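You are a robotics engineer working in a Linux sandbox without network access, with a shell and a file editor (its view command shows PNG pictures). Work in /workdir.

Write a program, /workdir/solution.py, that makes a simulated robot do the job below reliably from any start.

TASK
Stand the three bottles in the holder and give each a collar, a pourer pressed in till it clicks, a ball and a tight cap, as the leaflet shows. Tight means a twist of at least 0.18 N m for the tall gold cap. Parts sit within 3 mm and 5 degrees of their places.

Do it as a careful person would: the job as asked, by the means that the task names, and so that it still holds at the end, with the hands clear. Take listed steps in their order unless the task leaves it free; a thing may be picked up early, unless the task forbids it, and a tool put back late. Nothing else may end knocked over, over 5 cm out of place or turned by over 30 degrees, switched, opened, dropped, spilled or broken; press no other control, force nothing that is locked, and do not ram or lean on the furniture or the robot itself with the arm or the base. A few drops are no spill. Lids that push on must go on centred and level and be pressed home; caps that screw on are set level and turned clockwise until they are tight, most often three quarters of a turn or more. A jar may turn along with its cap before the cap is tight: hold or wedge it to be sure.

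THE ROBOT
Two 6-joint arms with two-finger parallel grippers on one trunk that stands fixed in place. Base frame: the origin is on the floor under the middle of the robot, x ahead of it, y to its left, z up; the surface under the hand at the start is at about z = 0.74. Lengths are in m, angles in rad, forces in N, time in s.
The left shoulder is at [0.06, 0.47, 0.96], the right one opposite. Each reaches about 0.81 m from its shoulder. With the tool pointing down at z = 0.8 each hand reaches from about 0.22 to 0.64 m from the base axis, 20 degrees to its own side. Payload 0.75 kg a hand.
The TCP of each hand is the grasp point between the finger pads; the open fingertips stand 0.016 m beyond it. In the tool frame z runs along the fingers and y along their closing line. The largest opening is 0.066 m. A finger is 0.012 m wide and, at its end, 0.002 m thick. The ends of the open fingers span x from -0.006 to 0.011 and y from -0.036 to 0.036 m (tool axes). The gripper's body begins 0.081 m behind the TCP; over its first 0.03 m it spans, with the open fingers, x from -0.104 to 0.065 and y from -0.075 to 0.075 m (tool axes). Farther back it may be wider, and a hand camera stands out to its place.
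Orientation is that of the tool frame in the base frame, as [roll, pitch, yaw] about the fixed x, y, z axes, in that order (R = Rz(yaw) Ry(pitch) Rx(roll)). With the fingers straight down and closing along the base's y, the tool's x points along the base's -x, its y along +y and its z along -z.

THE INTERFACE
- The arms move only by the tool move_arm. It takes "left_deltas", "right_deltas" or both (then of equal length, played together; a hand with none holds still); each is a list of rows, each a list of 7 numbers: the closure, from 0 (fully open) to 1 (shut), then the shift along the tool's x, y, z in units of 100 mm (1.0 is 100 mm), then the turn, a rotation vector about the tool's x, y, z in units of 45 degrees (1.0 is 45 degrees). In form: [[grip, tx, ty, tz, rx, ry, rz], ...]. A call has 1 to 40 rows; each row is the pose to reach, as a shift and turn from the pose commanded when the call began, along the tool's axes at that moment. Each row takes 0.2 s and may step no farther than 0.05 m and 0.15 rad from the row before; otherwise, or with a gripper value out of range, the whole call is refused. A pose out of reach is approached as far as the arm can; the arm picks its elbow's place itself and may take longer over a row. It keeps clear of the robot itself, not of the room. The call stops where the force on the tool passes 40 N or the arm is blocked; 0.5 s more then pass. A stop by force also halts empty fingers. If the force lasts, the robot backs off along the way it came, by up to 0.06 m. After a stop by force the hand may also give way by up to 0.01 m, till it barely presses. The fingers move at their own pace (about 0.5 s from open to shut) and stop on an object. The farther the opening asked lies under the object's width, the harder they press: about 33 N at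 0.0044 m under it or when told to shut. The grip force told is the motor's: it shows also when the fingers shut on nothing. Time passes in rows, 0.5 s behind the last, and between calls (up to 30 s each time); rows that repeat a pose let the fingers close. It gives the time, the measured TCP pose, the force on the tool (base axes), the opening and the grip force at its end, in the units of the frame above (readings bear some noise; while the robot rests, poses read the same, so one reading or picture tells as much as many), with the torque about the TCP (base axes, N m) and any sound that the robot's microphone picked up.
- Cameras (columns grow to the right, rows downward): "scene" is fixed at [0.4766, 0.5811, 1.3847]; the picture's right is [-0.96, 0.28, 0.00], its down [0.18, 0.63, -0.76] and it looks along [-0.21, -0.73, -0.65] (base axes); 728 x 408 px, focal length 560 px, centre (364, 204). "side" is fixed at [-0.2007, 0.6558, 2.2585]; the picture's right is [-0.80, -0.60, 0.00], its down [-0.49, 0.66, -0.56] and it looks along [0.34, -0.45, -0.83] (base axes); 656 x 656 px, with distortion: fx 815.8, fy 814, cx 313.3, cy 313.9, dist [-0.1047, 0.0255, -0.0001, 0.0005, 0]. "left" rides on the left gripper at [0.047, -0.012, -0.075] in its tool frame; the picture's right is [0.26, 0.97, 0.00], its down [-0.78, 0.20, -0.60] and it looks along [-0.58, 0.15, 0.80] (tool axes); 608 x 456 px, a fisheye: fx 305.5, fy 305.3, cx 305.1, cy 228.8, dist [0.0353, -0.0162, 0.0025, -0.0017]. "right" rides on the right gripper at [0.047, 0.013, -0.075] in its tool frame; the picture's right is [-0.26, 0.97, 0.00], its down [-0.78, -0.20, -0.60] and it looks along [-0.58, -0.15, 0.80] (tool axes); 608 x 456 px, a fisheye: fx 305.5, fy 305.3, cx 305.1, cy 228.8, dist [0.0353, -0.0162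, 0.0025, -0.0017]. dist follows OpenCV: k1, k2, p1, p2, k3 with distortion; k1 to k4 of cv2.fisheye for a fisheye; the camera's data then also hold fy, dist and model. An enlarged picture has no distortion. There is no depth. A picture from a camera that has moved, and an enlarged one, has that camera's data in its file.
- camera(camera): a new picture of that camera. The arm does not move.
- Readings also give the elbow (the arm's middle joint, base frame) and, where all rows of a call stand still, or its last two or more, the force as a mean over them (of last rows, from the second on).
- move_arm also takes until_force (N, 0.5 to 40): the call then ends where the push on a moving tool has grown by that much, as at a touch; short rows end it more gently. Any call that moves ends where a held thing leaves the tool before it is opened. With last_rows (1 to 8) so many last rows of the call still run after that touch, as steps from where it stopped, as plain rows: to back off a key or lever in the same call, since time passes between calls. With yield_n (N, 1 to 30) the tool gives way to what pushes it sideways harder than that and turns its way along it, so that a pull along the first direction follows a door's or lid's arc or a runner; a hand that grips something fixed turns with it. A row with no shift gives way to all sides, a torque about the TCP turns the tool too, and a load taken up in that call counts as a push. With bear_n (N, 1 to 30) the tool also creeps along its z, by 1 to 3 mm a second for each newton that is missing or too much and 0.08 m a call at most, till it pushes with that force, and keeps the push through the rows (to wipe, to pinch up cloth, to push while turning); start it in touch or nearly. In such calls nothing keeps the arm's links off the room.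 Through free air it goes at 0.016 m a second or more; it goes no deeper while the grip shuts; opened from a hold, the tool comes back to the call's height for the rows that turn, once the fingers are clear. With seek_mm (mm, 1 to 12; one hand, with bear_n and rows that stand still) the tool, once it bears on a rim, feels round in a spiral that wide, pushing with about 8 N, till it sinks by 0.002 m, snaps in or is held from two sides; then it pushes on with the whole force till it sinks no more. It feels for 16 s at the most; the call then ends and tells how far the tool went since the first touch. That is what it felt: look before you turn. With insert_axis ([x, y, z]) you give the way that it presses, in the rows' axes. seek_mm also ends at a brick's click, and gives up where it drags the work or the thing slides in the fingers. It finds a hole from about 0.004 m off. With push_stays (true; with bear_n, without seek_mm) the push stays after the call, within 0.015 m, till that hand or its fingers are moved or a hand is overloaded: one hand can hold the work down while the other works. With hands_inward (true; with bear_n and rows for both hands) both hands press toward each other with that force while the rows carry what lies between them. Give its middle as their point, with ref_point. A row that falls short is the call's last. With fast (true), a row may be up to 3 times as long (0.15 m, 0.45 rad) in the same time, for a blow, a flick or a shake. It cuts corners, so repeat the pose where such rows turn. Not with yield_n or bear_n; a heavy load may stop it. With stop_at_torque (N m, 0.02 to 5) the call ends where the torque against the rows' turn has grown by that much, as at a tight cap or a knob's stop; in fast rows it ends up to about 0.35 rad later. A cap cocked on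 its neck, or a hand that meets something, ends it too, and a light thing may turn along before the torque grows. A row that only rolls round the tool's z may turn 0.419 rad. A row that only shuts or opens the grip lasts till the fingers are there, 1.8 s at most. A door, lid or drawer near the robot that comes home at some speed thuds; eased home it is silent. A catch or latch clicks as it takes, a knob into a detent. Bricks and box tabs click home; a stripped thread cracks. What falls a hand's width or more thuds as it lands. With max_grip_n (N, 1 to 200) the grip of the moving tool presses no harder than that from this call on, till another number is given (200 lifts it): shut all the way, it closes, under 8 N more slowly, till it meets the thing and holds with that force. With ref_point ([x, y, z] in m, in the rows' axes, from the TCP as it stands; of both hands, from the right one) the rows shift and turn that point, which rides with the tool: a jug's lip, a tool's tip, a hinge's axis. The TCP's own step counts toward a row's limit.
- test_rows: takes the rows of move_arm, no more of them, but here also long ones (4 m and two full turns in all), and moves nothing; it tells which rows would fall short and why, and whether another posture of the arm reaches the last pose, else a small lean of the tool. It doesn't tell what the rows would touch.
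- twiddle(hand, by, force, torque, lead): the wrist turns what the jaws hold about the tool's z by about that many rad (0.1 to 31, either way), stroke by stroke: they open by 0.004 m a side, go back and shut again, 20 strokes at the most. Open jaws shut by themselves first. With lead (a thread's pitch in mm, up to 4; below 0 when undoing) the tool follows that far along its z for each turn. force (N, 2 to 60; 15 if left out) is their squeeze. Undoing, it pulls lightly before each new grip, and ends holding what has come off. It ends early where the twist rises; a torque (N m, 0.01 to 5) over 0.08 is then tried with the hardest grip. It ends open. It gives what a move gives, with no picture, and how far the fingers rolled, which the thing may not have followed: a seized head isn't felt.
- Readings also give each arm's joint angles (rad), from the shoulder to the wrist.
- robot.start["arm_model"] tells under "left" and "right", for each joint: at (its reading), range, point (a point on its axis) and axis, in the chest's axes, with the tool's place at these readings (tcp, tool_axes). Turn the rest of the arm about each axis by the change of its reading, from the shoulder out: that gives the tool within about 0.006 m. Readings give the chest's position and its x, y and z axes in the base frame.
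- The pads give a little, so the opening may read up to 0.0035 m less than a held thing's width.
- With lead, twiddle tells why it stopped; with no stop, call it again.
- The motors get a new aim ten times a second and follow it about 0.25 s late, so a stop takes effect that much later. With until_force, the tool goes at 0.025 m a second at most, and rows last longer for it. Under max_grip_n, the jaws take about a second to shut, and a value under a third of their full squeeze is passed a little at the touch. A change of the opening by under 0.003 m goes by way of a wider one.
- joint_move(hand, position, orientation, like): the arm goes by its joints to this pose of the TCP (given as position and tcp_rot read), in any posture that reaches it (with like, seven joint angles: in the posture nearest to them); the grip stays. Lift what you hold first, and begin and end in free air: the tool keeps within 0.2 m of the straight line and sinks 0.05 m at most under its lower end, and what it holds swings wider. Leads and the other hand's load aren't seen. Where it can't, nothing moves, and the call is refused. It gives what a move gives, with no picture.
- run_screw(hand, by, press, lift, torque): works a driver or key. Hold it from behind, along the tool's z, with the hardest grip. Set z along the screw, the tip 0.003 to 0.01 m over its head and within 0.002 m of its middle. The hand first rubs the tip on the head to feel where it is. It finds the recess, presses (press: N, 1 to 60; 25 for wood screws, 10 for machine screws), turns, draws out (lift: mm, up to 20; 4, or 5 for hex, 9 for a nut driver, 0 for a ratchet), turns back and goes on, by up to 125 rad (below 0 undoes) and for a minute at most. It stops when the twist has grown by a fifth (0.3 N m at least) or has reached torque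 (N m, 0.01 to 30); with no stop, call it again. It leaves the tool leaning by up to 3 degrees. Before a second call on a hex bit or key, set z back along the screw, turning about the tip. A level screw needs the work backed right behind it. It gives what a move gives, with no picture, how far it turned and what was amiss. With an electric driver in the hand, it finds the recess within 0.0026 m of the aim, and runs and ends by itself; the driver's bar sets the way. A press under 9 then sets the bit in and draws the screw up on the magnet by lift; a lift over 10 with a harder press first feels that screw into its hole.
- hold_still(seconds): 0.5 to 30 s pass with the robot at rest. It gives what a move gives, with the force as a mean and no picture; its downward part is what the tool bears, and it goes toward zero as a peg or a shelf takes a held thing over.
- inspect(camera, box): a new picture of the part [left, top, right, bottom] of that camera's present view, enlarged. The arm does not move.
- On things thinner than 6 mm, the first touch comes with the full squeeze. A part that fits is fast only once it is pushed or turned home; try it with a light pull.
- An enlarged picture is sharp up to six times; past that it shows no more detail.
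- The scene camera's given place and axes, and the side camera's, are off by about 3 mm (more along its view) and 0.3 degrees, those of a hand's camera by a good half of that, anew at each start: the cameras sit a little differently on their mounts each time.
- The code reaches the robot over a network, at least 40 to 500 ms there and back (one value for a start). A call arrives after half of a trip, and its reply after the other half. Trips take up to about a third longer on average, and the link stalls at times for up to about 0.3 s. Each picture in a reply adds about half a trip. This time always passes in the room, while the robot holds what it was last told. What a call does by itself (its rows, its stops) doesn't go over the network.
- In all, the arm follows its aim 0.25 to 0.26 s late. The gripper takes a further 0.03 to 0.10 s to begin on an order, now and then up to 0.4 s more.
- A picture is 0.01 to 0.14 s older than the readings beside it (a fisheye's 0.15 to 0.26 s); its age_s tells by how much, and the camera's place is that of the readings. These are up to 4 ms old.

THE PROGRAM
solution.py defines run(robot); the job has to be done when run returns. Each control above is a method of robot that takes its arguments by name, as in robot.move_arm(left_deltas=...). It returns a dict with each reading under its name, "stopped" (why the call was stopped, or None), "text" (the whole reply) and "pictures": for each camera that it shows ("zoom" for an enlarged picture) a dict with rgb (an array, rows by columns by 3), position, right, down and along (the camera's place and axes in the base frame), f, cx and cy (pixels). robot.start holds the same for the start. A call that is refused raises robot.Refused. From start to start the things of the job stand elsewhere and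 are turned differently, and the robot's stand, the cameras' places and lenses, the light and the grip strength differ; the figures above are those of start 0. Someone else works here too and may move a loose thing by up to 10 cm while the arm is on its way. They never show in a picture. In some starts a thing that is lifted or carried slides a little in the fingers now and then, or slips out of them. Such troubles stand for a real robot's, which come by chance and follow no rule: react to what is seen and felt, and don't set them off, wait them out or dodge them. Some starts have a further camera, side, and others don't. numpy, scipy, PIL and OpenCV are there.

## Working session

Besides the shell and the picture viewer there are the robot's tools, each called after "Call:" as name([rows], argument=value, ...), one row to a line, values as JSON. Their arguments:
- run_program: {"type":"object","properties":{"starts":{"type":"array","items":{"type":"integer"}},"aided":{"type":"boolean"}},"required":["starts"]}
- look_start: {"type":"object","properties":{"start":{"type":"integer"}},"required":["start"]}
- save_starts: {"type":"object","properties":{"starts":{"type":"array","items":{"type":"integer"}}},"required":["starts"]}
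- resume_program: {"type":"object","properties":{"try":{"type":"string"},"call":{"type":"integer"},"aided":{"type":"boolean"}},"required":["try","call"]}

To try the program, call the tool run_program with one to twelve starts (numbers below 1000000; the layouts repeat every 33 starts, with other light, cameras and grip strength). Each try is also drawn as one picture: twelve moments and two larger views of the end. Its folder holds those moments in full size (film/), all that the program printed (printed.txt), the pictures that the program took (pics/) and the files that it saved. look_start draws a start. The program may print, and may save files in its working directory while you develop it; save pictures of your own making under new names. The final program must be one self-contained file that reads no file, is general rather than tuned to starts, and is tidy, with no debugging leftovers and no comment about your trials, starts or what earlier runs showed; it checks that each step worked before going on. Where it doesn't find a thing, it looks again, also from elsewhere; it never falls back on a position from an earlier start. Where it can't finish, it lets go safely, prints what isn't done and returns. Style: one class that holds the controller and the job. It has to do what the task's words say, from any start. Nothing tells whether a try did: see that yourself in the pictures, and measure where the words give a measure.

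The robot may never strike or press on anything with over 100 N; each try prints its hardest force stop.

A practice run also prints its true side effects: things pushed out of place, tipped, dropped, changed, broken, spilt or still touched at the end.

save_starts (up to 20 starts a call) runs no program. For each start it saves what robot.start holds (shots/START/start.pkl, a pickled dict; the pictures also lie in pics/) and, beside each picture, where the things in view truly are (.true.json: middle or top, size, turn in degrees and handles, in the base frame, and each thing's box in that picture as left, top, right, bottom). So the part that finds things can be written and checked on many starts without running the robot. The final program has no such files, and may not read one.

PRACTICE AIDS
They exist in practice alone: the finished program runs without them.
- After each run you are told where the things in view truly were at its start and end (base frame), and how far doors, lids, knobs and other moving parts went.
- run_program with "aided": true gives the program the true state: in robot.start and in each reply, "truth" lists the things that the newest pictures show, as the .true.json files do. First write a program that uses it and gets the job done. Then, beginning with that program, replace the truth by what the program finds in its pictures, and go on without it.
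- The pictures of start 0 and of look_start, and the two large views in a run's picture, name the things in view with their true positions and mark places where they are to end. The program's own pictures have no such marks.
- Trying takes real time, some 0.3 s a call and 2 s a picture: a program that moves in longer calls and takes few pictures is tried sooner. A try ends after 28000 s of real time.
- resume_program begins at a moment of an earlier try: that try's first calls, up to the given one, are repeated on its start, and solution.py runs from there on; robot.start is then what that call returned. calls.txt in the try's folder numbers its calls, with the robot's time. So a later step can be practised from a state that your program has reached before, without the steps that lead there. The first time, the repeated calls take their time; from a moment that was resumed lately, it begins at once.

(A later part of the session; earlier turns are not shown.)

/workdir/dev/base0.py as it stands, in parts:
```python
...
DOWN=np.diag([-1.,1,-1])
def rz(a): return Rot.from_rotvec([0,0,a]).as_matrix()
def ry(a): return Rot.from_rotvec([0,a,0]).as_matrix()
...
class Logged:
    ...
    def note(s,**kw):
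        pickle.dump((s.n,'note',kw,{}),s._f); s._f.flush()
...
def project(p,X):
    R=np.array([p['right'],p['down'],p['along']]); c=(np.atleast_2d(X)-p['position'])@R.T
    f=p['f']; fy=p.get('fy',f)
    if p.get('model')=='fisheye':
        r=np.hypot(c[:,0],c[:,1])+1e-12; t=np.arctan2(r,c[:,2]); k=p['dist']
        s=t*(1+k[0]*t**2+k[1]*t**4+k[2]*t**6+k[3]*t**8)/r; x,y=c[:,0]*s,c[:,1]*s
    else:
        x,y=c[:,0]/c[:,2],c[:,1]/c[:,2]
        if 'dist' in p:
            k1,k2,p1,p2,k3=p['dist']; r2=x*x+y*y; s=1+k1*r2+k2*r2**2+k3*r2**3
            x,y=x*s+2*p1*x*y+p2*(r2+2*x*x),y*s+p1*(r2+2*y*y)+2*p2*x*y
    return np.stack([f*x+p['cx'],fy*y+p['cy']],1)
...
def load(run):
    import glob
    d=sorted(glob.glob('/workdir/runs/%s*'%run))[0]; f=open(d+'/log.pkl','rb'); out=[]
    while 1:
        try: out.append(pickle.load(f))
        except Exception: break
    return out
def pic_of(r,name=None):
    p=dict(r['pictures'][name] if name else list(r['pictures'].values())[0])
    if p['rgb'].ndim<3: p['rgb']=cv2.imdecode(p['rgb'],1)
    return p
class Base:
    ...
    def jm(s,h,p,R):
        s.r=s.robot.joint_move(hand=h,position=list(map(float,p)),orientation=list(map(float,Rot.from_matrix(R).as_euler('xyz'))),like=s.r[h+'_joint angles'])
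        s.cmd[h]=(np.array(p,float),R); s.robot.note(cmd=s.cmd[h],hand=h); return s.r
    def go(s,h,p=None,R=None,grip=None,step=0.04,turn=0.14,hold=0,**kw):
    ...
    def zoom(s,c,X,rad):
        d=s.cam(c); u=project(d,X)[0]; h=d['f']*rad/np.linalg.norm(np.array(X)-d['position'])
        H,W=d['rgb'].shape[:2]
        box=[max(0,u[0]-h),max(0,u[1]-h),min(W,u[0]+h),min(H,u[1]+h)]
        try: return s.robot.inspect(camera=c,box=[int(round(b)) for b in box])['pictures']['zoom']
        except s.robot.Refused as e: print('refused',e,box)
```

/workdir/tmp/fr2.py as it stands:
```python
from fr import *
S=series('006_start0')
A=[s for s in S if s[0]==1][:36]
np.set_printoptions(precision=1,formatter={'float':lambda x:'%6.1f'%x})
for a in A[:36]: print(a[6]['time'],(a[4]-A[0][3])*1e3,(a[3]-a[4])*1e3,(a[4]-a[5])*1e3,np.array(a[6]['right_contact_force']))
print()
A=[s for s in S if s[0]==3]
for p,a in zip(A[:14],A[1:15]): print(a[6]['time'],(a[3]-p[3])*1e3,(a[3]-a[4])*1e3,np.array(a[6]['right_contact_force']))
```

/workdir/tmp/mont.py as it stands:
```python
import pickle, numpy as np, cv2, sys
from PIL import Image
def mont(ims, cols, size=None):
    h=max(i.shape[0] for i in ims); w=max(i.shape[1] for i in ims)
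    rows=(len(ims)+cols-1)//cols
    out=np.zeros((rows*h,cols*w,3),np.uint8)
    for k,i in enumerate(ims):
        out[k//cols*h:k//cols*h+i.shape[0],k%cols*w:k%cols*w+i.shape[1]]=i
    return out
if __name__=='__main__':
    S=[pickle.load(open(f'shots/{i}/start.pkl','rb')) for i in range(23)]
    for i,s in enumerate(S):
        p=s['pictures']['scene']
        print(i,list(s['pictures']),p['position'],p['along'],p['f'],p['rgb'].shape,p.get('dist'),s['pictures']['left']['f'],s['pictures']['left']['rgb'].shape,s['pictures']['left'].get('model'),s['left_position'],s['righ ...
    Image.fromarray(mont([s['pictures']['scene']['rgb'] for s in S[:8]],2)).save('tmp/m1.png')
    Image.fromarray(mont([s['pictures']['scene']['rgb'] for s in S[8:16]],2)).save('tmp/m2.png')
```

```bash
cd /workdir; python tmp/fr2.py
```

```text
7.3 [  -2.3    8.1    7.2   -3.3    1.1    0.1] [   2.3   -8.1   -7.2    3.3   -1.1   -0.1] [   0.2   -0.6    0.1   -2.3    0.7    1.6] [ -11.3  -15.0   -5.3]
8.1 [   0.7   10.2    5.6   -0.2    3.2    0.8] [   2.3   -7.2   -0.6    3.2   -0.2    1.2] [  -0.8    1.4   -1.6   -0.2    0.7    0.3] [  -1.4   -2.6    2.3]
8.9 [   2.8   13.0    7.6    6.3    4.8    3.4] [   3.2   -7.0    2.4   -0.3    1.2    0.6] [   0.3   -0.8    0.5    0.3   -0.7    0.9] [  -4.1   -5.1    0.6]
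9.7 [  10.2   14.2   15.3    4.8    6.0    8.7] [  -1.2   -5.2   -0.3    4.2    3.0   -2.7] [   0.7    0.4   -0.8   -1.2    0.5    1.2] [   2.3    1.7    4.2]
10.7 [   9.7   16.0   18.7   11.9    6.4    8.6] [   2.3   -4.0    1.3    0.1    5.6   -0.6] [   0.2    0.2    0.6   -1.1    0.9    1.1] [   1.6    1.2    5.4]
11.5 [  11.8   20.3   24.3   14.3    9.6   11.2] [   3.2   -5.3    0.7    0.7    5.4   -1.2] [   0.3   -0.5   -0.8    0.3    0.1    0.7] [   2.3    0.6    4.1]
12.3 [  15.3   26.6   28.3   16.1   19.8   11.8] [   2.7   -8.6    1.7    1.9   -1.8    0.2] [  -0.2   -1.2    2.2   -1.9   -1.7    2.3] [  -4.8   -8.0   -0.6]
13.1 [  17.5   26.6   31.2   16.7   19.7   13.8] [   3.5   -5.6    3.8    4.3    1.3    0.2] [   1.0   -1.2    1.0   -1.3   -1.8    1.3] [   1.8    2.6    4.7]
14.0 [  17.9   27.6   30.4   17.0   22.2   14.1] [   0.1   -9.6   -0.4    1.0   -4.2   -2.1] [   1.4   -0.2    0.3   -1.0    0.8    1.6] [  -6.4   -8.6   -2.6]
14.8 [  17.5   26.7   32.0   17.5   19.3   13.7] [  -2.5  -11.7   -7.0   -2.5   -4.3   -3.7] [   1.0   -1.1    1.9   -0.5   -2.2    1.2] [  -7.1   -8.3   -3.2]
15.6 [  16.5   28.1   29.3   12.7   17.1   13.2] [  -4.5  -16.1   -9.3   -0.7   -5.1   -5.2] [   0.0    0.3   -0.9   -0.3    0.6    0.7] [  -4.4   -4.4   -3.0]
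16.4 [  12.0   27.2   29.3    9.4   11.9    9.1] [  -3.0  -18.2  -14.3   -0.4   -2.9   -3.1] [   0.5   -0.6    1.2   -1.6    0.4   -0.4] [  -8.1   -7.5   -5.9]
17.3 [   8.5   28.5   23.5    7.7   10.2    5.9] [  -2.5  -22.5  -13.5   -1.7   -4.2   -1.9] [  -0.0    0.7   -1.6   -1.3    0.7    0.4] [  -1.5   -0.8   -3.3]
18.1 [   3.2   27.9   18.5    6.6    8.8    0.9] [  -0.2  -24.9  -13.5   -3.6   -5.8    1.1] [   0.7    0.1    0.4   -0.4   -0.6    0.4] [  -5.4   -6.1   -5.5]
18.9 [   3.0   27.3    5.0    1.2    7.1   -0.5] [  -3.0  -27.3   -5.0   -1.2   -7.1    0.5] [   0.5   -0.4    0.9    1.2   -0.4    1.0] [  -6.4   -6.1   -6.3]
19.7 [  -2.7   28.0   -0.7    1.0    5.7   -5.9] [  -0.3  -31.0   -4.3   -4.0   -8.7    3.9] [  -0.2    0.3   -0.8    1.0    0.2    0.6] [  -5.4   -5.6   -6.8]
20.6 [  -3.3   27.8   -1.5   -3.9    0.1   -6.2] [  -2.7  -33.8   -8.5   -2.1   -6.1    2.2] [  -0.8    0.0   -0.6   -0.9   -0.3    0.3] [  -2.8   -1.1   -4.6]
21.4 [  -8.6   27.3   -1.8   -7.4   -5.8   -4.0] [  -0.4  -36.3  -13.2   -1.6   -3.2   -2.0] [   0.9   -0.5   -1.0   -1.4    0.7    0.5] [  -0.3    1.3   -4.1]
22.2 [ -11.9   27.7   -4.5   -7.6  -11.2   -7.2] [  -0.1  -39.7  -15.5   -4.4   -0.8   -0.8] [  -0.4    0.9    0.3    0.4    0.3    1.3] [   0.6    1.7   -4.7]
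23.0 [ -17.2   26.7  -11.5   -8.6  -13.2  -10.3] [   2.2  -41.7  -13.5   -6.4   -1.8    0.3] [  -0.7   -0.1   -1.6   -0.6    0.3    1.2] [  -0.8    0.6   -6.9]
23.9 [ -17.8   24.5  -10.3  -17.1  -19.3  -12.4] [  -0.2  -42.5  -19.7   -0.9    1.3    0.4] [   0.7   -0.3    1.6   -0.1   -0.7   -0.9] [   6.1    8.1   -2.6]
24.8 [ -21.3   20.0  -19.2  -19.1  -20.5  -14.9] [   0.3  -41.0  -15.8   -1.9   -0.5    0.9] [   0.2   -0.8    1.6   -2.1   -2.0    0.6] [   1.5    1.1   -5.9]
25.6 [ -21.6   20.3  -24.6  -24.0  -22.1  -15.0] [  -2.4  -44.3  -15.4    0.0   -1.9   -1.0] [  -0.1    0.5   -2.7   -0.0    0.4    0.5] [   1.3    1.2   -5.9]
26.4 [ -25.3   17.9  -36.9  -24.3  -21.0  -17.1] [  -1.7  -44.9   -8.1   -2.7   -6.0   -0.9] [   0.2    0.1    0.9   -0.3   -0.5    1.4] [  -0.3    0.0   -7.7]
27.4 [ -26.0   16.3  -37.9  -24.9  -24.1  -16.8] [   2.0  -40.3   -2.1    0.9    0.1    0.8] [  -0.5    0.5   -0.1   -0.9   -0.5    1.7] [   6.6    8.6   -2.1]
28.2 [ -24.4   16.4  -32.0  -21.3  -21.9  -16.2] [   3.4  -37.4   -3.0    0.3    0.9    2.2] [   1.1    0.6   -1.1   -1.3    1.6    1.3] [  13.7   16.2    4.4]
29.1 [ -20.7   15.6  -28.9  -21.2  -14.9  -12.4] [   2.7  -33.6   -1.1    3.2   -3.1    0.4] [  -1.2   -0.1   -0.0   -1.2    0.6   -0.9] [   5.9    4.9   -0.8]
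29.9 [ -15.9   15.5  -27.9  -22.1  -14.7   -7.6] [   0.9  -30.5    2.9    7.1   -0.3   -2.4] [   0.6   -0.3   -0.1   -2.1   -1.2    0.9] [   1.5    1.0   -2.4]
30.8 [ -15.1   14.9  -26.2  -15.9  -12.4   -8.0] [   3.1  -26.9    6.2    3.9    0.4    0.0] [   1.4   -0.9   -0.3   -0.9   -0.9    2.5] [   6.9    6.5    2.8]
31.6 [ -12.0   14.8  -15.8   -9.9  -11.1   -5.2] [   3.0  -23.8    0.8    0.9    2.1   -0.8] [   0.5   -0.9   -0.9   -1.9    0.4    1.3] [   8.8    9.3    4.4]
32.4 [  -8.6   14.1  -13.6   -7.2   -6.4   -1.9] [   2.6  -20.1    3.6    1.2    0.4   -2.1] [   0.9    0.3    1.3   -1.2   -1.9    1.6] [   4.4    4.4    1.4]
33.2 [  -5.4   14.6   -5.4   -5.3   -4.7   -0.7] [   2.4  -17.6    0.4    2.3    1.7   -1.3] [   0.1    0.8    1.5   -0.3   -0.1    0.8] [   6.5    5.8    4.9]
34.2 [  -2.1   14.6    2.1   -3.2   -5.2    0.4] [   2.1  -14.6   -2.1    3.2    5.2   -0.4] [   0.4    0.8   -0.1   -0.2   -0.7   -0.1] [   5.0    6.4    4.3]
35.0 [   0.8   13.9    4.8    1.9    5.7    2.8] [   2.2  -10.9    0.2    1.1   -2.7   -0.8] [  -0.7    0.1    2.7   -0.1   -1.8    0.3] [  -8.7  -12.3   -3.9]
38.6 [   0.6   16.2    2.9    3.8    9.4    2.6] [   2.4  -13.2    2.1   -0.8   -6.4   -0.6] [  -0.9    0.4    0.8   -0.2   -0.1    0.1] [  -2.5   -3.2    1.0]
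40.2 [-326.2 -483.2  757.4   -5.6 -252.7 -323.0] [  -4.4  -32.8    2.7    2.6   -2.4   -6.5] [   1.3    0.0   -0.8   -0.6   -0.2    3.5] [  11.8    8.4    2.3]

76.3 [-243.9  304.8 -434.5   -0.0  129.6  125.7] [  -9.9    2.6  -31.7    2.4   13.9    0.6] [ -12.5  -14.1   -5.1]
78.4 [-438.0 -416.4  666.5   -0.0 -250.1  121.8] [  -6.7  -32.8   -3.5    1.4    3.3   -6.9] [  12.3    6.3   -0.2]
79.6 [   0.0  109.6  149.9    0.0 -259.5    0.0] [   3.3    6.7   -8.4   -1.3    0.5    3.5] [   2.0    1.0    5.9]
81.0 [   0.0 -109.6 -149.9   -0.0  259.5    0.0] [   6.1  -26.9  -26.1   -1.7   10.8    5.7] [   0.3    1.5   -8.0]
83.6 [ 730.4  522.2 -863.5  -91.3  109.3 1179.3] [   0.9  -13.7   -5.6   -2.9    1.9   -0.3] [  -9.7  -20.1   -6.8]
85.5 [ -21.9 -134.1  285.6   91.3   80.6 -773.3] [  -0.9  -51.9   11.8   -0.9   -1.3   -6.1] [   9.2   18.2    1.0]
87.3 [-242.0  130.3 -374.8    1.0  208.9  366.3] [   1.4   -3.0  -19.6    1.8   10.1    7.7] [ -15.3  -18.0   -8.1]
89.4 [-396.3 -687.7 1148.8   -1.0 -425.5 -1099.6] [   3.8  -28.4  -11.4    0.9    8.8   -0.7] [  12.0    6.0    0.1]
90.2 [   0.0    9.2   19.0    0.0  -28.1    0.0] [   5.5  -16.9   -6.2    1.6    2.9    0.8] [   8.5    3.4    3.0]
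92.4 [ 167.0  205.6 -373.9   -0.0  168.4 1098.0] [   2.6   -1.7  -19.5    0.9    9.2    7.5] [ -10.0   -8.3   -4.8]
94.3 [ 263.2  472.6 -757.4   54.5  121.2 -291.0] [   2.1    8.0  -35.8    2.3   12.2   -4.8] [ -13.3  -17.5   -7.3]
97.1 [-765.2 -692.5 1005.5  -54.5 -149.4 -834.7] [ -11.9  -30.6   -7.3   -3.9   12.6  -12.7] [  13.2    2.3    2.3]
100.6 [ 856.5  497.3 -596.6   -0.0   99.3 2733.4] [  -1.2    1.3  -19.7    2.0    3.8    5.6] [  -8.5  -13.9   -4.9]
104.0 [-743.3 -308.8  489.9    0.0 -181.1 -2553.5] [  -4.9  -31.7   -1.5   -1.3   -0.5   -4.7] [  13.9    4.5    1.7]
```

```bash
cd /workdir; cat > dev/vis0.py <<'E'
from base0 import *
import json
from PIL import Image
def load_pic(path):
    p={k:(np.array(v) if isinstance(v,list) else v) for k,v in json.load(open(path+'.json')).items()}
    p['rgb']=np.array(Image.open(path+'.png').convert('RGB')); return p
def axes(p): return np.array([p['right'],p['down'],p['along']])
def outline(profile,eye,n=96):
    """profile rows: r,z,flag (1 sharp, 0 smooth, -1 unused) in mm, counter-clockwise; eye in m"""
    pr=np.array(profile,float); rz_=pr[:,:2]*1e-3
    seg=np.roll(rz_,-1,0)-rz_; ln=np.linalg.norm(seg,axis=1); nor=np.stack([seg[:,1],-seg[:,0]],1)/ln[:,None]
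    rho,ph0=np.hypot(eye[0],eye[1]),np.arctan2(eye[1],eye[0])
    ph=ph0+(np.arange(n)+.5)*2*np.pi/n; P,T,G=[],[],[]
    pitch=2*np.pi*rz_[:,0].max()/n
    for i,(r,z) in enumerate(rz_):
        if r>0 and pr[i,2]>=0:
            face=[(nor[k,0]*(rho*np.cos(ph-ph0)-r)+nor[k,1]*(eye[2]-z))>0 for k in(i-1,i)]
            a=ph[(face[0]|face[1]) if pr[i,2] else (face[0]^face[1])]
            P.append(np.stack([r*np.cos(a),r*np.sin(a),0*a+z],1)); T.append(np.stack([-np.sin(a),np.cos(a),0*a],1)); G+=[i]*len(a)
        if nor[i,0]>0.05:
            c=(r-nor[i,1]*(eye[2]-z)/nor[i,0])/max(rho,1e-9); m=int(ln[i]/pitch*rho/np.linalg.norm(eye))
            if abs(c)<1 and m:
                for a in(ph0+np.arccos(c),ph0-np.arccos(c)):
                    q=rz_[i]+np.outer((np.arange(m)+.5)/m,seg[i])
                    P.append(np.stack([q[:,0]*np.cos(a),q[:,0]*np.sin(a),q[:,1]],1)); T.append(np.tile([seg[i,0]*np.cos(a),seg[i,0]*np.sin(a),seg[i,1]],(m,1))/ln[i]); G+=[100+i]*m
    P,T,G=np.vstack(P),np.vstack(T),np.array(G)
    k=~hidden(profile,P,eye)
    return P[k],T[k],G[k]
_cache={}
def hidden(profile,P,eye):
    key=repr(profile); pr=np.array(profile,float)[:,:2]; lo=np.array([0,pr[:,1].min()-1])
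    if key not in _cache:
        m=np.zeros((int((pr[:,1].max()-lo[1]+1)*5),int(pr[:,0].max()*5+6)),np.uint8)
        cv2.fillPoly(m,[np.round((pr-lo)*5).astype(np.int32)],1); _cache[key]=cv2.erode(m,np.ones((3,3),np.uint8))
    m=_cache[key]; d=eye-P; d/=np.linalg.norm(d,axis=1)[:,None]
    Q=P[:,None]*1e3+d[:,None]*(np.linspace(0.1,1,60)**2*np.hypot(2*pr[:,0].max(),np.ptp(pr[:,1])))[None,:,None]
    r=np.clip(np.hypot(Q[...,0],Q[...,1])*5+.5,0,m.shape[1]-1).astype(int); z=np.clip((Q[...,2]-lo[1])*5+.5,0,m.shape[0]-1).astype(int)
    return m[z,r].any(1)
def peaks(p,u,nrm,W):
    if 'soft' not in p: p['soft']=cv2.GaussianBlur(p['rgb'].astype(np.float32),(0,0),0.7)
    s=np.arange(-W-1,W+1.01,0.5); tg=np.stack([-nrm[:,1],nrm[:,0]],1); acc=0
    span=(-2,-1,0,1,2) if 'model' not in p else (-1,0,1)
    for t in span:
        m=(u[:,None]+s[None,:,None]*nrm[:,None]+t*tg[:,None]-OFF).astype(np.float32)
        acc=acc+cv2.remap(p['soft'],m,None,cv2.INTER_CUBIC,borderMode=cv2.BORDER_REPLICATE)/len(span)
    g=np.linalg.norm(acc[:,2:]-acc[:,:-2],axis=2); a,b,c=g[:,:-2],g[:,1:-1],g[:,2:]
    top=(b>a)&(b>=c); pos=s[2:-2]+np.where(top,0.25*(a-c)/np.minimum(a-2*b+c,-1e-9),0)
    return pos,np.where(top,b*b/(b*b+3.**2),0)
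OFF=0.5
def edges(p,X,T,W):
    u=project(p,X); t=project(p,X+1e-4*T)-u; t/=np.linalg.norm(t,axis=1)[:,None]+1e-12; nrm=np.stack([t[:,1],-t[:,0]],1)
    pos,st=peaks(p,u,nrm,W); H,Wd=p['rgb'].shape[:2]
    ok=(u[:,0]>4)&(u[:,0]<Wd-4)&(u[:,1]>4)&(u[:,1]<H-4)
    if 'free' in p: ok&=p['free'][np.clip(u[:,1],0,H-1).astype(int),np.clip(u[:,0],0,Wd-1).astype(int)]>0
    return u,nrm,pos,st*ok[:,None],ok
def fit(p,model,c,R=np.eye(3),sig=(0.02,0.02,0.02,0.1,0.1,1e-6),widths=(8,4,2,1.2)):
    """model(eye)->P,T,G in its frame; pose c,R in the picture's frame"""
    c0,R0=np.array(c,float),R; c=c0.copy(); Pi=np.diag(1/np.array(sig)**2)
    for w in widths:
        P,T,G=model(R.T@(p['position']-c)); A=P@R.T; X=c+A
        u,nrm,pos,st,ok=edges(p,X,T@R.T,2.5*w)
        J=np.stack([((project(p,X+1e-5*e)-u)*nrm).sum(1)*1e5 for e in np.eye(3)],1); J=np.hstack([J,np.cross(A,J)])
        x=np.zeros(6); x0=np.r_[c-c0,Rot.from_matrix(R@R0.T).as_rotvec()]; ii=np.arange(len(u))
        for it in range(10):
            ww=w*(1-0.05*it); sc=st*np.exp(-.5*((pos-(J@x)[:,None])/ww)**2); k=sc.argmax(1); wt=sc[ii,k]; d=pos[ii,k]
            H=J.T@(J*wt[:,None])/(1+ww*ww)
            x=np.linalg.solve(H+Pi,J.T@(wt*d)/(1+ww*ww)-Pi@x0)
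        c=c+x[:3]; R=Rot.from_rotvec(x[3:]).as_matrix()@R
    res=d-J@x
    return dict(c=c,R=R,H=H,score=wt[ok].mean() if ok.any() else 0,u=u+nrm*(J@x)[:,None],wt=wt,ok=ok,res=res,G=G,P=P,J=J,hit=u+nrm*d[:,None],nrm=nrm)
def search(p,model,c,R=np.eye(3),reach=60,down=4):
    P,T,G=model(R.T@(p['position']-c)); X=c+P@R.T
    im=cv2.resize(p['rgb'].astype(np.float32),None,fx=1/down,fy=1/down,interpolation=cv2.INTER_AREA)
    gx,gy=cv2.Sobel(im,-1,1,0)/8,cv2.Sobel(im,-1,0,1)/8
    F=((gx+1j*gy)**2).sum(2)/((gx*gx+gy*gy).sum(2)+16)
    u=project(p,X); t=project(p,X+1e-4*T@R.T)-u; t=t[:,0]+1j*t[:,1]; t=-np.conj(t/abs(t))**2
    k=int(reach/down); F=np.pad(F,k); S=0
    for (x,y),tt in zip((u/down).astype(int),t):
        if 0<=x<im.shape[1] and 0<=y<im.shape[0]: S=S+(F[y:y+2*k+1,x:x+2*k+1]*tt).real
    y,x=np.unravel_index(S.argmax(),S.shape); z=(X.mean(0)-p['position'])@p['along']
    return c+((x-k)*p['right']+(y-k)*p['down'])*down*z/p['f']
def draw(p,fs,im=None):
    im=p['rgb'].copy() if im is None else im
    for f in fs:
        for u,w,ok in zip(f['u'],f['wt'],f['ok']):
            if ok: cv2.circle(im,tuple(np.round((u-OFF)*16).astype(int)),12,(0,255,255) if w>0.3 else (255,0,255),-1,cv2.LINE_AA,4)
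    return im
COLLAR=[(14.3,0,1),(20,0,1),(20,9,0),(18,13,1),(14.3,13,1)]
POURER=[(0,0,0),(8.5,0,1),(9.3,2,0),(9.3,11,-1),(13,11,1),(13,13,1),(11.1,13,-1),(11.1,27,1),(8.9,27,1),(7.5,23,0),(7.5,13,-1),(0,13,0)]
CAP=[(0,0,0),(17.5,0,1),(17.5,37,0),(16.6,39,1),(0,39,0)]
BODY=[(0,0,0),(29.5,0,1),(29.5,108,0),(21,122,0),(13,126,1),(0,126,0)]
NECK=[(9.5,126,-1),(13,126,-1),(13,150,1),(9.5,150,1)]
RING=[(30.5,6,1),(37,6,1),(37,30,1),(33,30,1),(30.5,24,0)]
E
cat > tmp/dim.py <<'E'
import sys; sys.path.insert(0,'dev'); sys.path.insert(0,'tmp')
from vis0 import *
from mont import mont
D='runs/005_start0/pics/'
def bottle(e):
    a=outline(BODY,e); b=outline(NECK,e); return np.vstack([a[0],b[0]]),np.vstack([a[1],b[1]]),np.r_[a[2],b[2]+10]
M=lambda pr:(lambda e:outline(pr,e))
ims=[]
for n,m,c in (('004',M(COLLAR),[0.317,-0.258]),('015',M(COLLAR),[0.317,-0.258]),('005',M(POURER),[0.257,-0.144]),('021',M(POURER),[0.257,-0.144]),('006',M(CAP),[0.42,-0.304]),('027',M(CAP),[0.263,-0.347]),('007',bottle,[0.447,0.079]),('039',bottle,[0.238,0.017]),('009',M(RING),[0.365,0.005])):
    p=load_pic(D+n+'_zoom'); c0=np.r_[c,0.74]; c=search(p,m,c0); sc=int(n)<12
    f=fit(p,m,c,sig=(.003,.003,.003,.004,.004,1e-6) if sc else (.02,.02,.02,.1,.1,1e-6))
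    mm=np.linalg.norm(f['c']-p['position'])/p['f']*1e3
    print(n,'f',p['f'],'mm/px %.3f'%mm,np.round((f['c']-c0)*1e3,1),np.degrees(Rot.from_matrix(f['R']).as_rotvec()).round(1),'%.2f'%f['score'])
    im=draw(p,[f]); u=f['u'][f['ok']]; ce=(u.max(0)+u.min(0))/2; h=np.ptp(u,axis=0).max()*0.58
    ims.append(cv2.warpAffine(im,np.array([[240/h,0,240-ce[0]*240/h],[0,240/h,240-ce[1]*240/h]]),(480,480),flags=cv2.INTER_CUBIC))
Image.fromarray(mont(ims,3)).save('tmp/m1.png')
E
python tmp/dim.py
```

```text
004 f 3688.4 mm/px 0.291 [ 1.9  1.3 -7.8] [ 0.2 -0.1 -0. ] 0.73
015 f 985.4 mm/px 0.140 [ 1.9 -0.4 -4. ] [-0.1 -1.   0. ] 0.41
005 f 3688.4 mm/px 0.272 [  0.8  -3.2 -12.2] [-0.4 -0.1 -0. ] 0.71
021 f 1007.3 mm/px 0.146 [ 3.9 -0.1 -3.8] [-0.2 -1.5 -0. ] 0.51
006 f 3629.8 mm/px 0.303 [ 2.7  1.4 -7.5] [-0.  -0.2 -0. ] 0.83
027 f 1061.5 mm/px 0.151 [ 2.1 -0.4 -3.3] [-0.3 -0.9 -0. ] 0.72
007 f 3688.4 mm/px 0.222 [ 3.3  3.9 -4.9] [-0.2 -0.3  0. ] 0.32
039 f 1013.3 mm/px 0.263 [ 7.4 -0.5 -3.4] [-0.3 -1.8  0. ] 0.31
009 f 3688.4 mm/px 0.237 [  7.8 -10.1   4.5] [-0.   0.1  0. ] 0.21
```

View /workdir/tmp/m1.png

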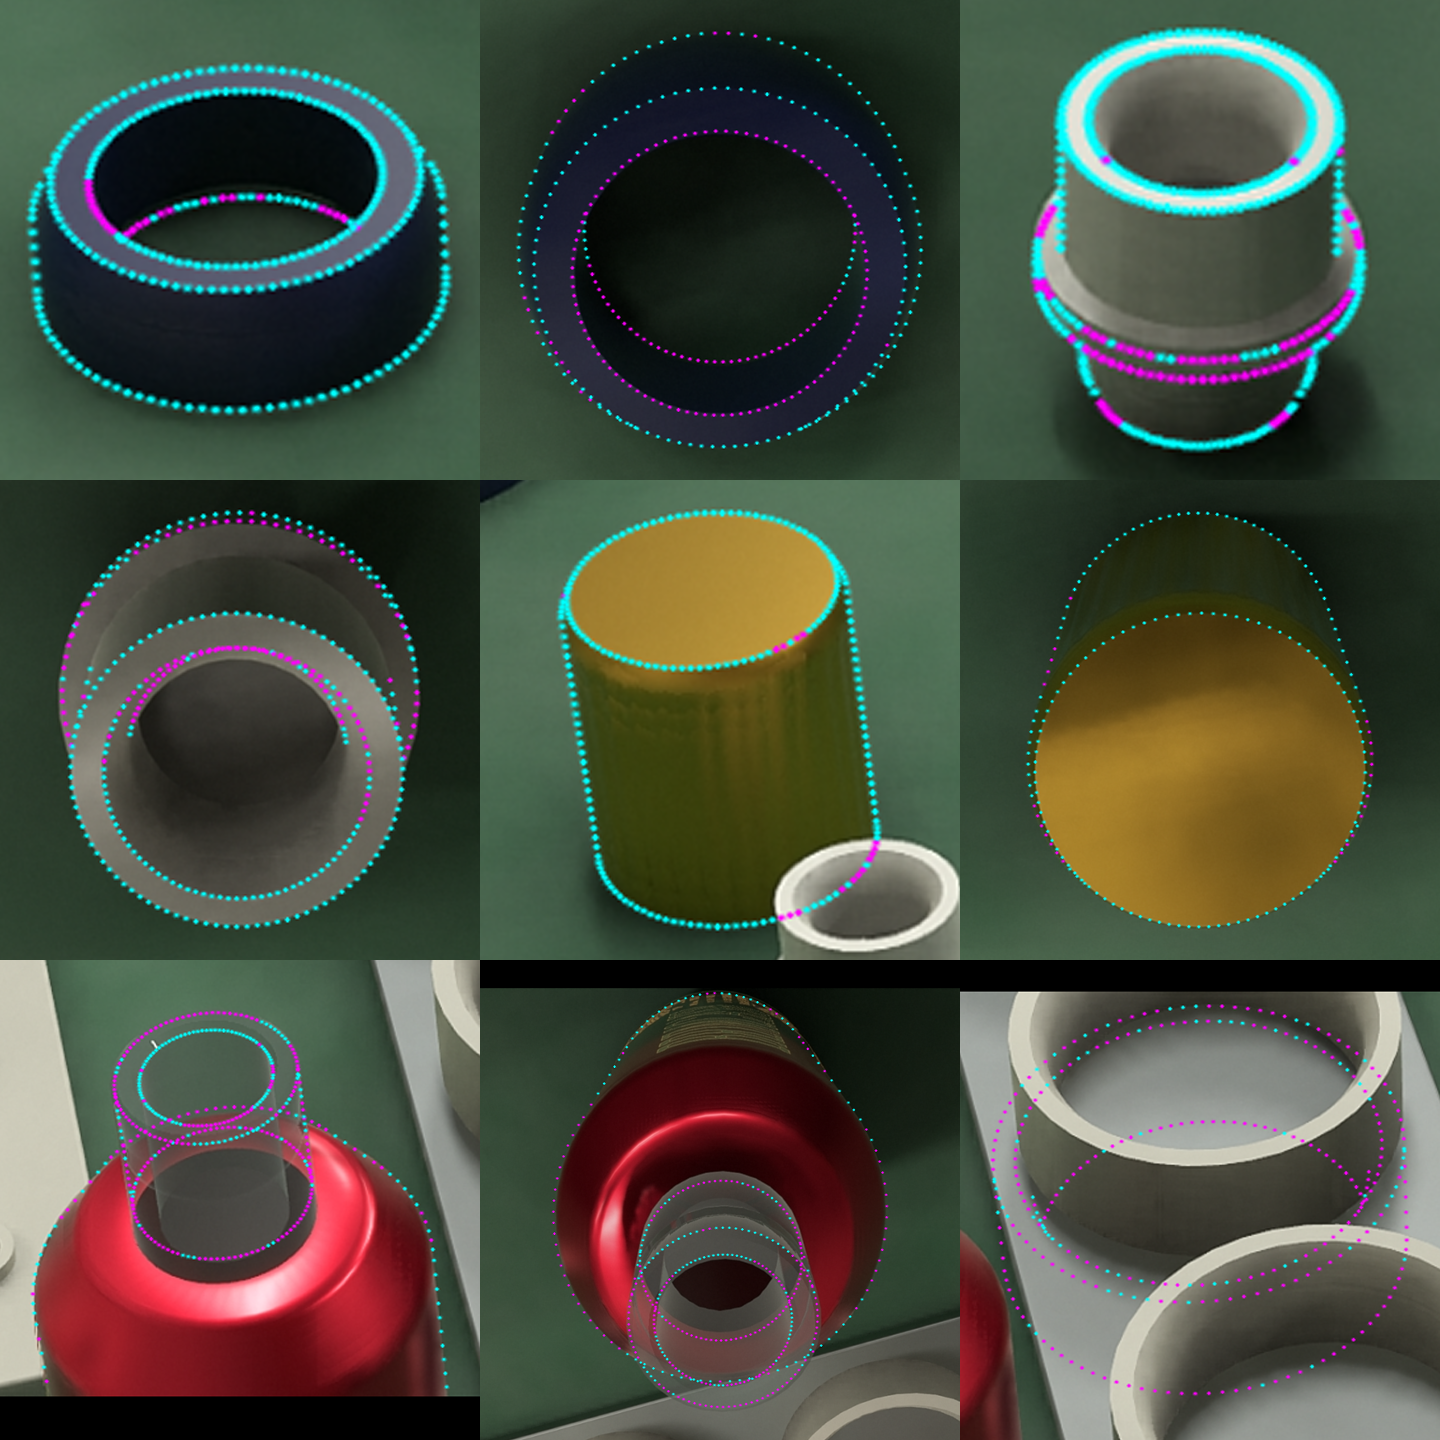

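```bash
cd /workdir; cat dev/base0.py - > solution.py <<'E'
def run(robot):
    b=Base(robot); h='right'
    b.jm('left',[0.3,0.47,1.08],DOWN); b.jm(h,[0.3,-0.2,1.0],DOWN)
    b.go(h,[0.36,-0.1,0.95]); b.robot.note(phase='hold')
    for k in range(8):
        b.r=b.robot.hold_still(seconds=0.5); print(b.r['time'],b.r['right_joint angles'],b.r['right_position'],b.r['right_tcp_rot'],b.r['right_contact_force'])
        b.robot.note(kind='hold',X=[0.365,-0.08,0.74]); b.zoom(h,[0.365,-0.08,0.77],0.055)
    for k in range(4):
        b.go(h); print(b.r['time'],b.r['right_joint angles'],b.r['right_position'],b.r['right_tcp_rot'],b.r['right_contact_force'])
        b.robot.note(kind='hold',X=[0.365,-0.08,0.74]); b.zoom(h,[0.365,-0.08,0.77],0.055)
    for kind,X,top,rad in (('collar',[0.39,-0.504],0.013,0.03),('pourer',[0.257,-0.144],0.027,0.026),('cap',[0.42,-0.304],0.039,0.034),('ball',[0.437,-0.194],0.013,0.02),('bottle',[0.238,0.017],0.15,0.045),('ring',[0.365,-0.165],0.03,0.05)):
        az=np.arctan2(X[1]+0.47,X[0]-0.06); d=np.array([np.cos(az),np.sin(az),0]); C=np.array([*X,0.74+top])
        b.go(h,[*X,0.96],rz(az)@DOWN)
        for tilt,back,up in ((0,-0.03,0.04),(0,0,0.03),(0.35,0.02,0.04),(0.7,0.04,0.045 if kind!='bottle' else 0.01)):
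            if kind=='bottle' and back<0: back=-0.01
            if kind=='ring': up+=0.03
            b.go(h,C-back*d+[0,0,up+0.008*(tilt>0)],rz(az)@ry(np.pi-tilt),hold=2)
            b.robot.note(kind=kind,X=[*X,0.74]); b.zoom(h,C-[0,0,min(top/2,0.025)],rad)
        b.go(h,[*X,0.96],rz(az)@DOWN)
    b.go(h,[0.3,-0.4,1.0],DOWN)
    h='left'
    for yaw in (-0.28,1.29):
        b.go(h,[0.42,0.25,1.03],rz(yaw)@DOWN,hold=2); b.robot.note(kind='hand'); b.zoom('scene',[0.42,0.25,1.12],0.11)
    b.go('left',[0.36,0.1,1.0],DOWN)
    b.go('right',[0.36,-0.1,1.0],rz(1.57)@ry(np.pi-1.1),hold=2)
    for yaw,g in ((0,0),(1.57,0),(1.57,0.6)):
        b.go('left',None,rz(yaw)@DOWN,grip=g,hold=4); b.robot.note(kind='hand'); b.zoom('right',[0.36,0.1,1.08],0.14)
        b.robot.note(kind='hand'); b.zoom('right',[0.36,0.1,1.02],0.06)
E
```

```text
(no output)
```

Call:
run_program(starts=[0], aided=true)

```text
start 0: the program ran to its end; ended at 103 s after 103 calls; force stops 1, the hardest at 47 N; side effects: none; picture: runs/007_start0/film.png
truly, at the start (base frame, m): small red bottle middle [0.509, 0.172, 0.815], turned -25.0 degrees; neck collar middle [0.317, -0.258, 0.746], turned -42.0 degrees; valve ball middle [0.437, -0.194, 0.746], turned -162.0 degrees; small red bottle middle [0.238, 0.017, 0.815], turned -108.0 degrees; neck collar middle [0.39, -0.504, 0.746], turned -143.0 degrees; valve ball middle [0.515, 0.039, 0.746], turned 129.0 degrees; small red bottle middle [0.447, 0.079, 0.815], turned 71.0 degrees; neck collar middle [0.45, -0.406, 0.746], turned 27.0 degrees; valve ball middle [0.553, -0.107, 0.746], turned -100.0 degrees; pourer middle [0.257, -0.144, 0.753], turned 143.0 degrees; tall gold cap middle [0.565, -0.413, 0.759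], turned 127.0 degrees; pourer middle [0.525, -0.317, 0.753], turned -3.0 degrees; tall gold cap middle [0.42, -0.304, 0.759], turned -87.0 degrees; pourer middle [0.409, -0.252, 0.753], turned -12.0 degrees; tall gold cap middle [0.263, -0.347, 0.759], turned 118.0 degrees; ball rest middle [0.485, -0.08, 0.744], turned -90.0 degrees
truly, at the end (base frame, m): small red bottle middle [0.509, 0.172, 0.815], turned -25.0 degrees; neck collar middle [0.317, -0.258, 0.746], turned -42.0 degrees; valve ball middle [0.437, -0.194, 0.746], turned -162.0 degrees; small red bottle middle [0.204, 0.091, 0.815], turned -142.0 degrees; neck collar middle [0.303, -0.482, 0.746], turned -140.0 degrees; valve ball middle [0.515, 0.039, 0.746], turned 129.0 degrees; small red bottle middle [0.447, 0.079, 0.815], turned 71.0 degrees; neck collar middle [0.45, -0.406, 0.746], turned 27.0 degrees; valve ball middle [0.567, -0.107, 0.746], turned -88.0 degrees; pourer middle [0.257, -0.144, 0.753], turned 143.0 degrees; tall gold cap middle [0.565, -0.413, 0.759], turned 127.0 degrees; pourer middle [0.525, -0.317, 0.753], turned -3.0 degrees; tall gold cap middle [0.42, -0.304, 0.759], turned -87.0 degrees; pourer middle [0.409, -0.252, 0.753], turned -12.0 degrees; tall gold cap middle [0.263, -0.347, 0.759], turned 118.0 degrees; ball rest middle [0.528, -0.056, 0.744], turned -92.0 degrees
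5.5 [0.883, 0.429, 0.0, 1.354, 0.0, 1.367, 0.883] [0.3584, -0.1058, 0.9451] [-3.137, -0.005, -3.142] [-8.5, -12.4, -2.1]
6.8 [0.885, 0.429, 0.0, 1.353, 0.0, 1.367, 0.883] [0.3585, -0.1056, 0.9452] [-3.137, -0.005, -3.142] [-7.8, -10.1, -1.3]
8.1 [0.885, 0.429, 0.0, 1.353, 0.0, 1.367, 0.883] [0.3585, -0.1054, 0.9452] [-3.137, -0.005, -3.142] [-6.2, -9.7, -0.1]
9.3 [0.885, 0.431, 0.0, 1.353, 0.0, 1.367, 0.883] [0.3585, -0.1055, 0.9452] [-3.137, -0.005, -3.142] [-6.1, -9.4, -1.6]
10.6 [0.885, 0.431, 0.0, 1.351, 0.0, 1.367, 0.883] [0.3586, -0.1054, 0.9452] [-3.137, -0.005, -3.142] [-6.6, -8.8, -1.1]
11.8 [0.885, 0.431, 0.0, 1.351, 0.0, 1.367, 0.883] [0.3586, -0.1052, 0.9452] [-3.137, -0.005, -3.14] [-4.4, -8.0, -1.1]
13.0 [0.885, 0.431, 0.0, 1.351, 0.0, 1.367, 0.883] [0.3586, -0.1051, 0.9451] [-3.137, -0.004, -3.14] [-5.6, -7.3, -0.2]
14.3 [0.885, 0.431, 0.0, 1.351, 0.0, 1.367, 0.883] [0.3586, -0.105, 0.945] [-3.137, -0.005, -3.14] [-5.5, -5.7, -0.2]
15.2 [0.885, 0.431, 0.0, 1.351, 0.0, 1.367, 0.883] [0.3586, -0.105, 0.945] [-3.137, -0.005, -3.14] [-4.1, -5.1, -0.1]
16.2 [0.885, 0.433, 0.0, 1.349, 0.0, 1.367, 0.883] [0.3585, -0.1047, 0.9447] [-3.137, -0.005, -3.14] [-4.3, -6.4, 0.3]
17.1 [0.885, 0.433, 0.0, 1.349, 0.0, 1.367, 0.883] [0.3585, -0.1047, 0.9447] [-3.137, -0.005, -3.14] [-5.6, -5.2, -0.6]
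18.1 [0.885, 0.433, 0.0, 1.349, 0.0, 1.367, 0.883] [0.3585, -0.1046, 0.9446] [-3.137, -0.005, -3.14] [-3.1, -5.9, 0.1]
refused -48 is not a number from 0 to 456 [np.float64(73.23974690306007), 0, np.float64(297.8743821309224), np.float64(-48.26650851556359)]
STOP stopped in row 3 (right hand): the force on the tool passed its limit at 47 N (the readings are from after the stop); the commanded pose is now the measured one
```

```bash
cd /workdir; cat > tmp/v.py <<'E'
import sys; sys.path.insert(0,'dev'); sys.path.insert(0,'tmp')
from vis0 import *
from mont import mont
L=load('007'); A=[];B=[]
for n,name,kw,r in L:
    if name=='note' and 'kind' in kw: kind=kw['kind']
    if r.get('stopped'): print(n,kind,r['text'][400:])
    if name=='inspect' and kind!='hold':
        im=pic_of(r)['rgb']
        if kind=='hand': B.append(cv2.resize((255*(im/255.)**0.6).astype(np.uint8),None,fx=.62,fy=.62,interpolation=cv2.INTER_AREA)[:,:377])
        else:
            im=cv2.resize(im,(180,180),interpolation=cv2.INTER_AREA); cv2.putText(im,str(n),(2,12),0,.4,(255,255,0)); A.append(im)
a,b=mont(A,8),mont(B,4); Image.fromarray(np.vstack([a,b[:,:a.shape[1]]])).save('tmp/m1.png')
E
python tmp/v.py
```

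```text
64 ball _contact_force: [-3.3, -3.3, 2.7]
right_wrist_torque: [-0.3, 0.58, 0.09]
right_gripper_width: 0.0661
right_gripper_force: 0.0
right_joint angles: [0.677, 0.768, 0.0, 2.093, -2.955, 0.887, 2.923]
right_elbow: [0.2561, -0.3119, 1.134]
right joints allow a turn about the tool's z of: [0.0, -5.934]
chest position: [-0.0003, 0.0001, 0.9598]
chest axes: [[1.0, 0.0, 0.0001], [0.0, 1.0, -0.0001], [-0.0001, 0.0001, 1.0]]
stops so far: 1, the hardest at 47 N
stopped in row 3 (right hand): the force on the tool passed its limit at 47 N (the readings are from after the stop); the commanded pose is now the measured one
```

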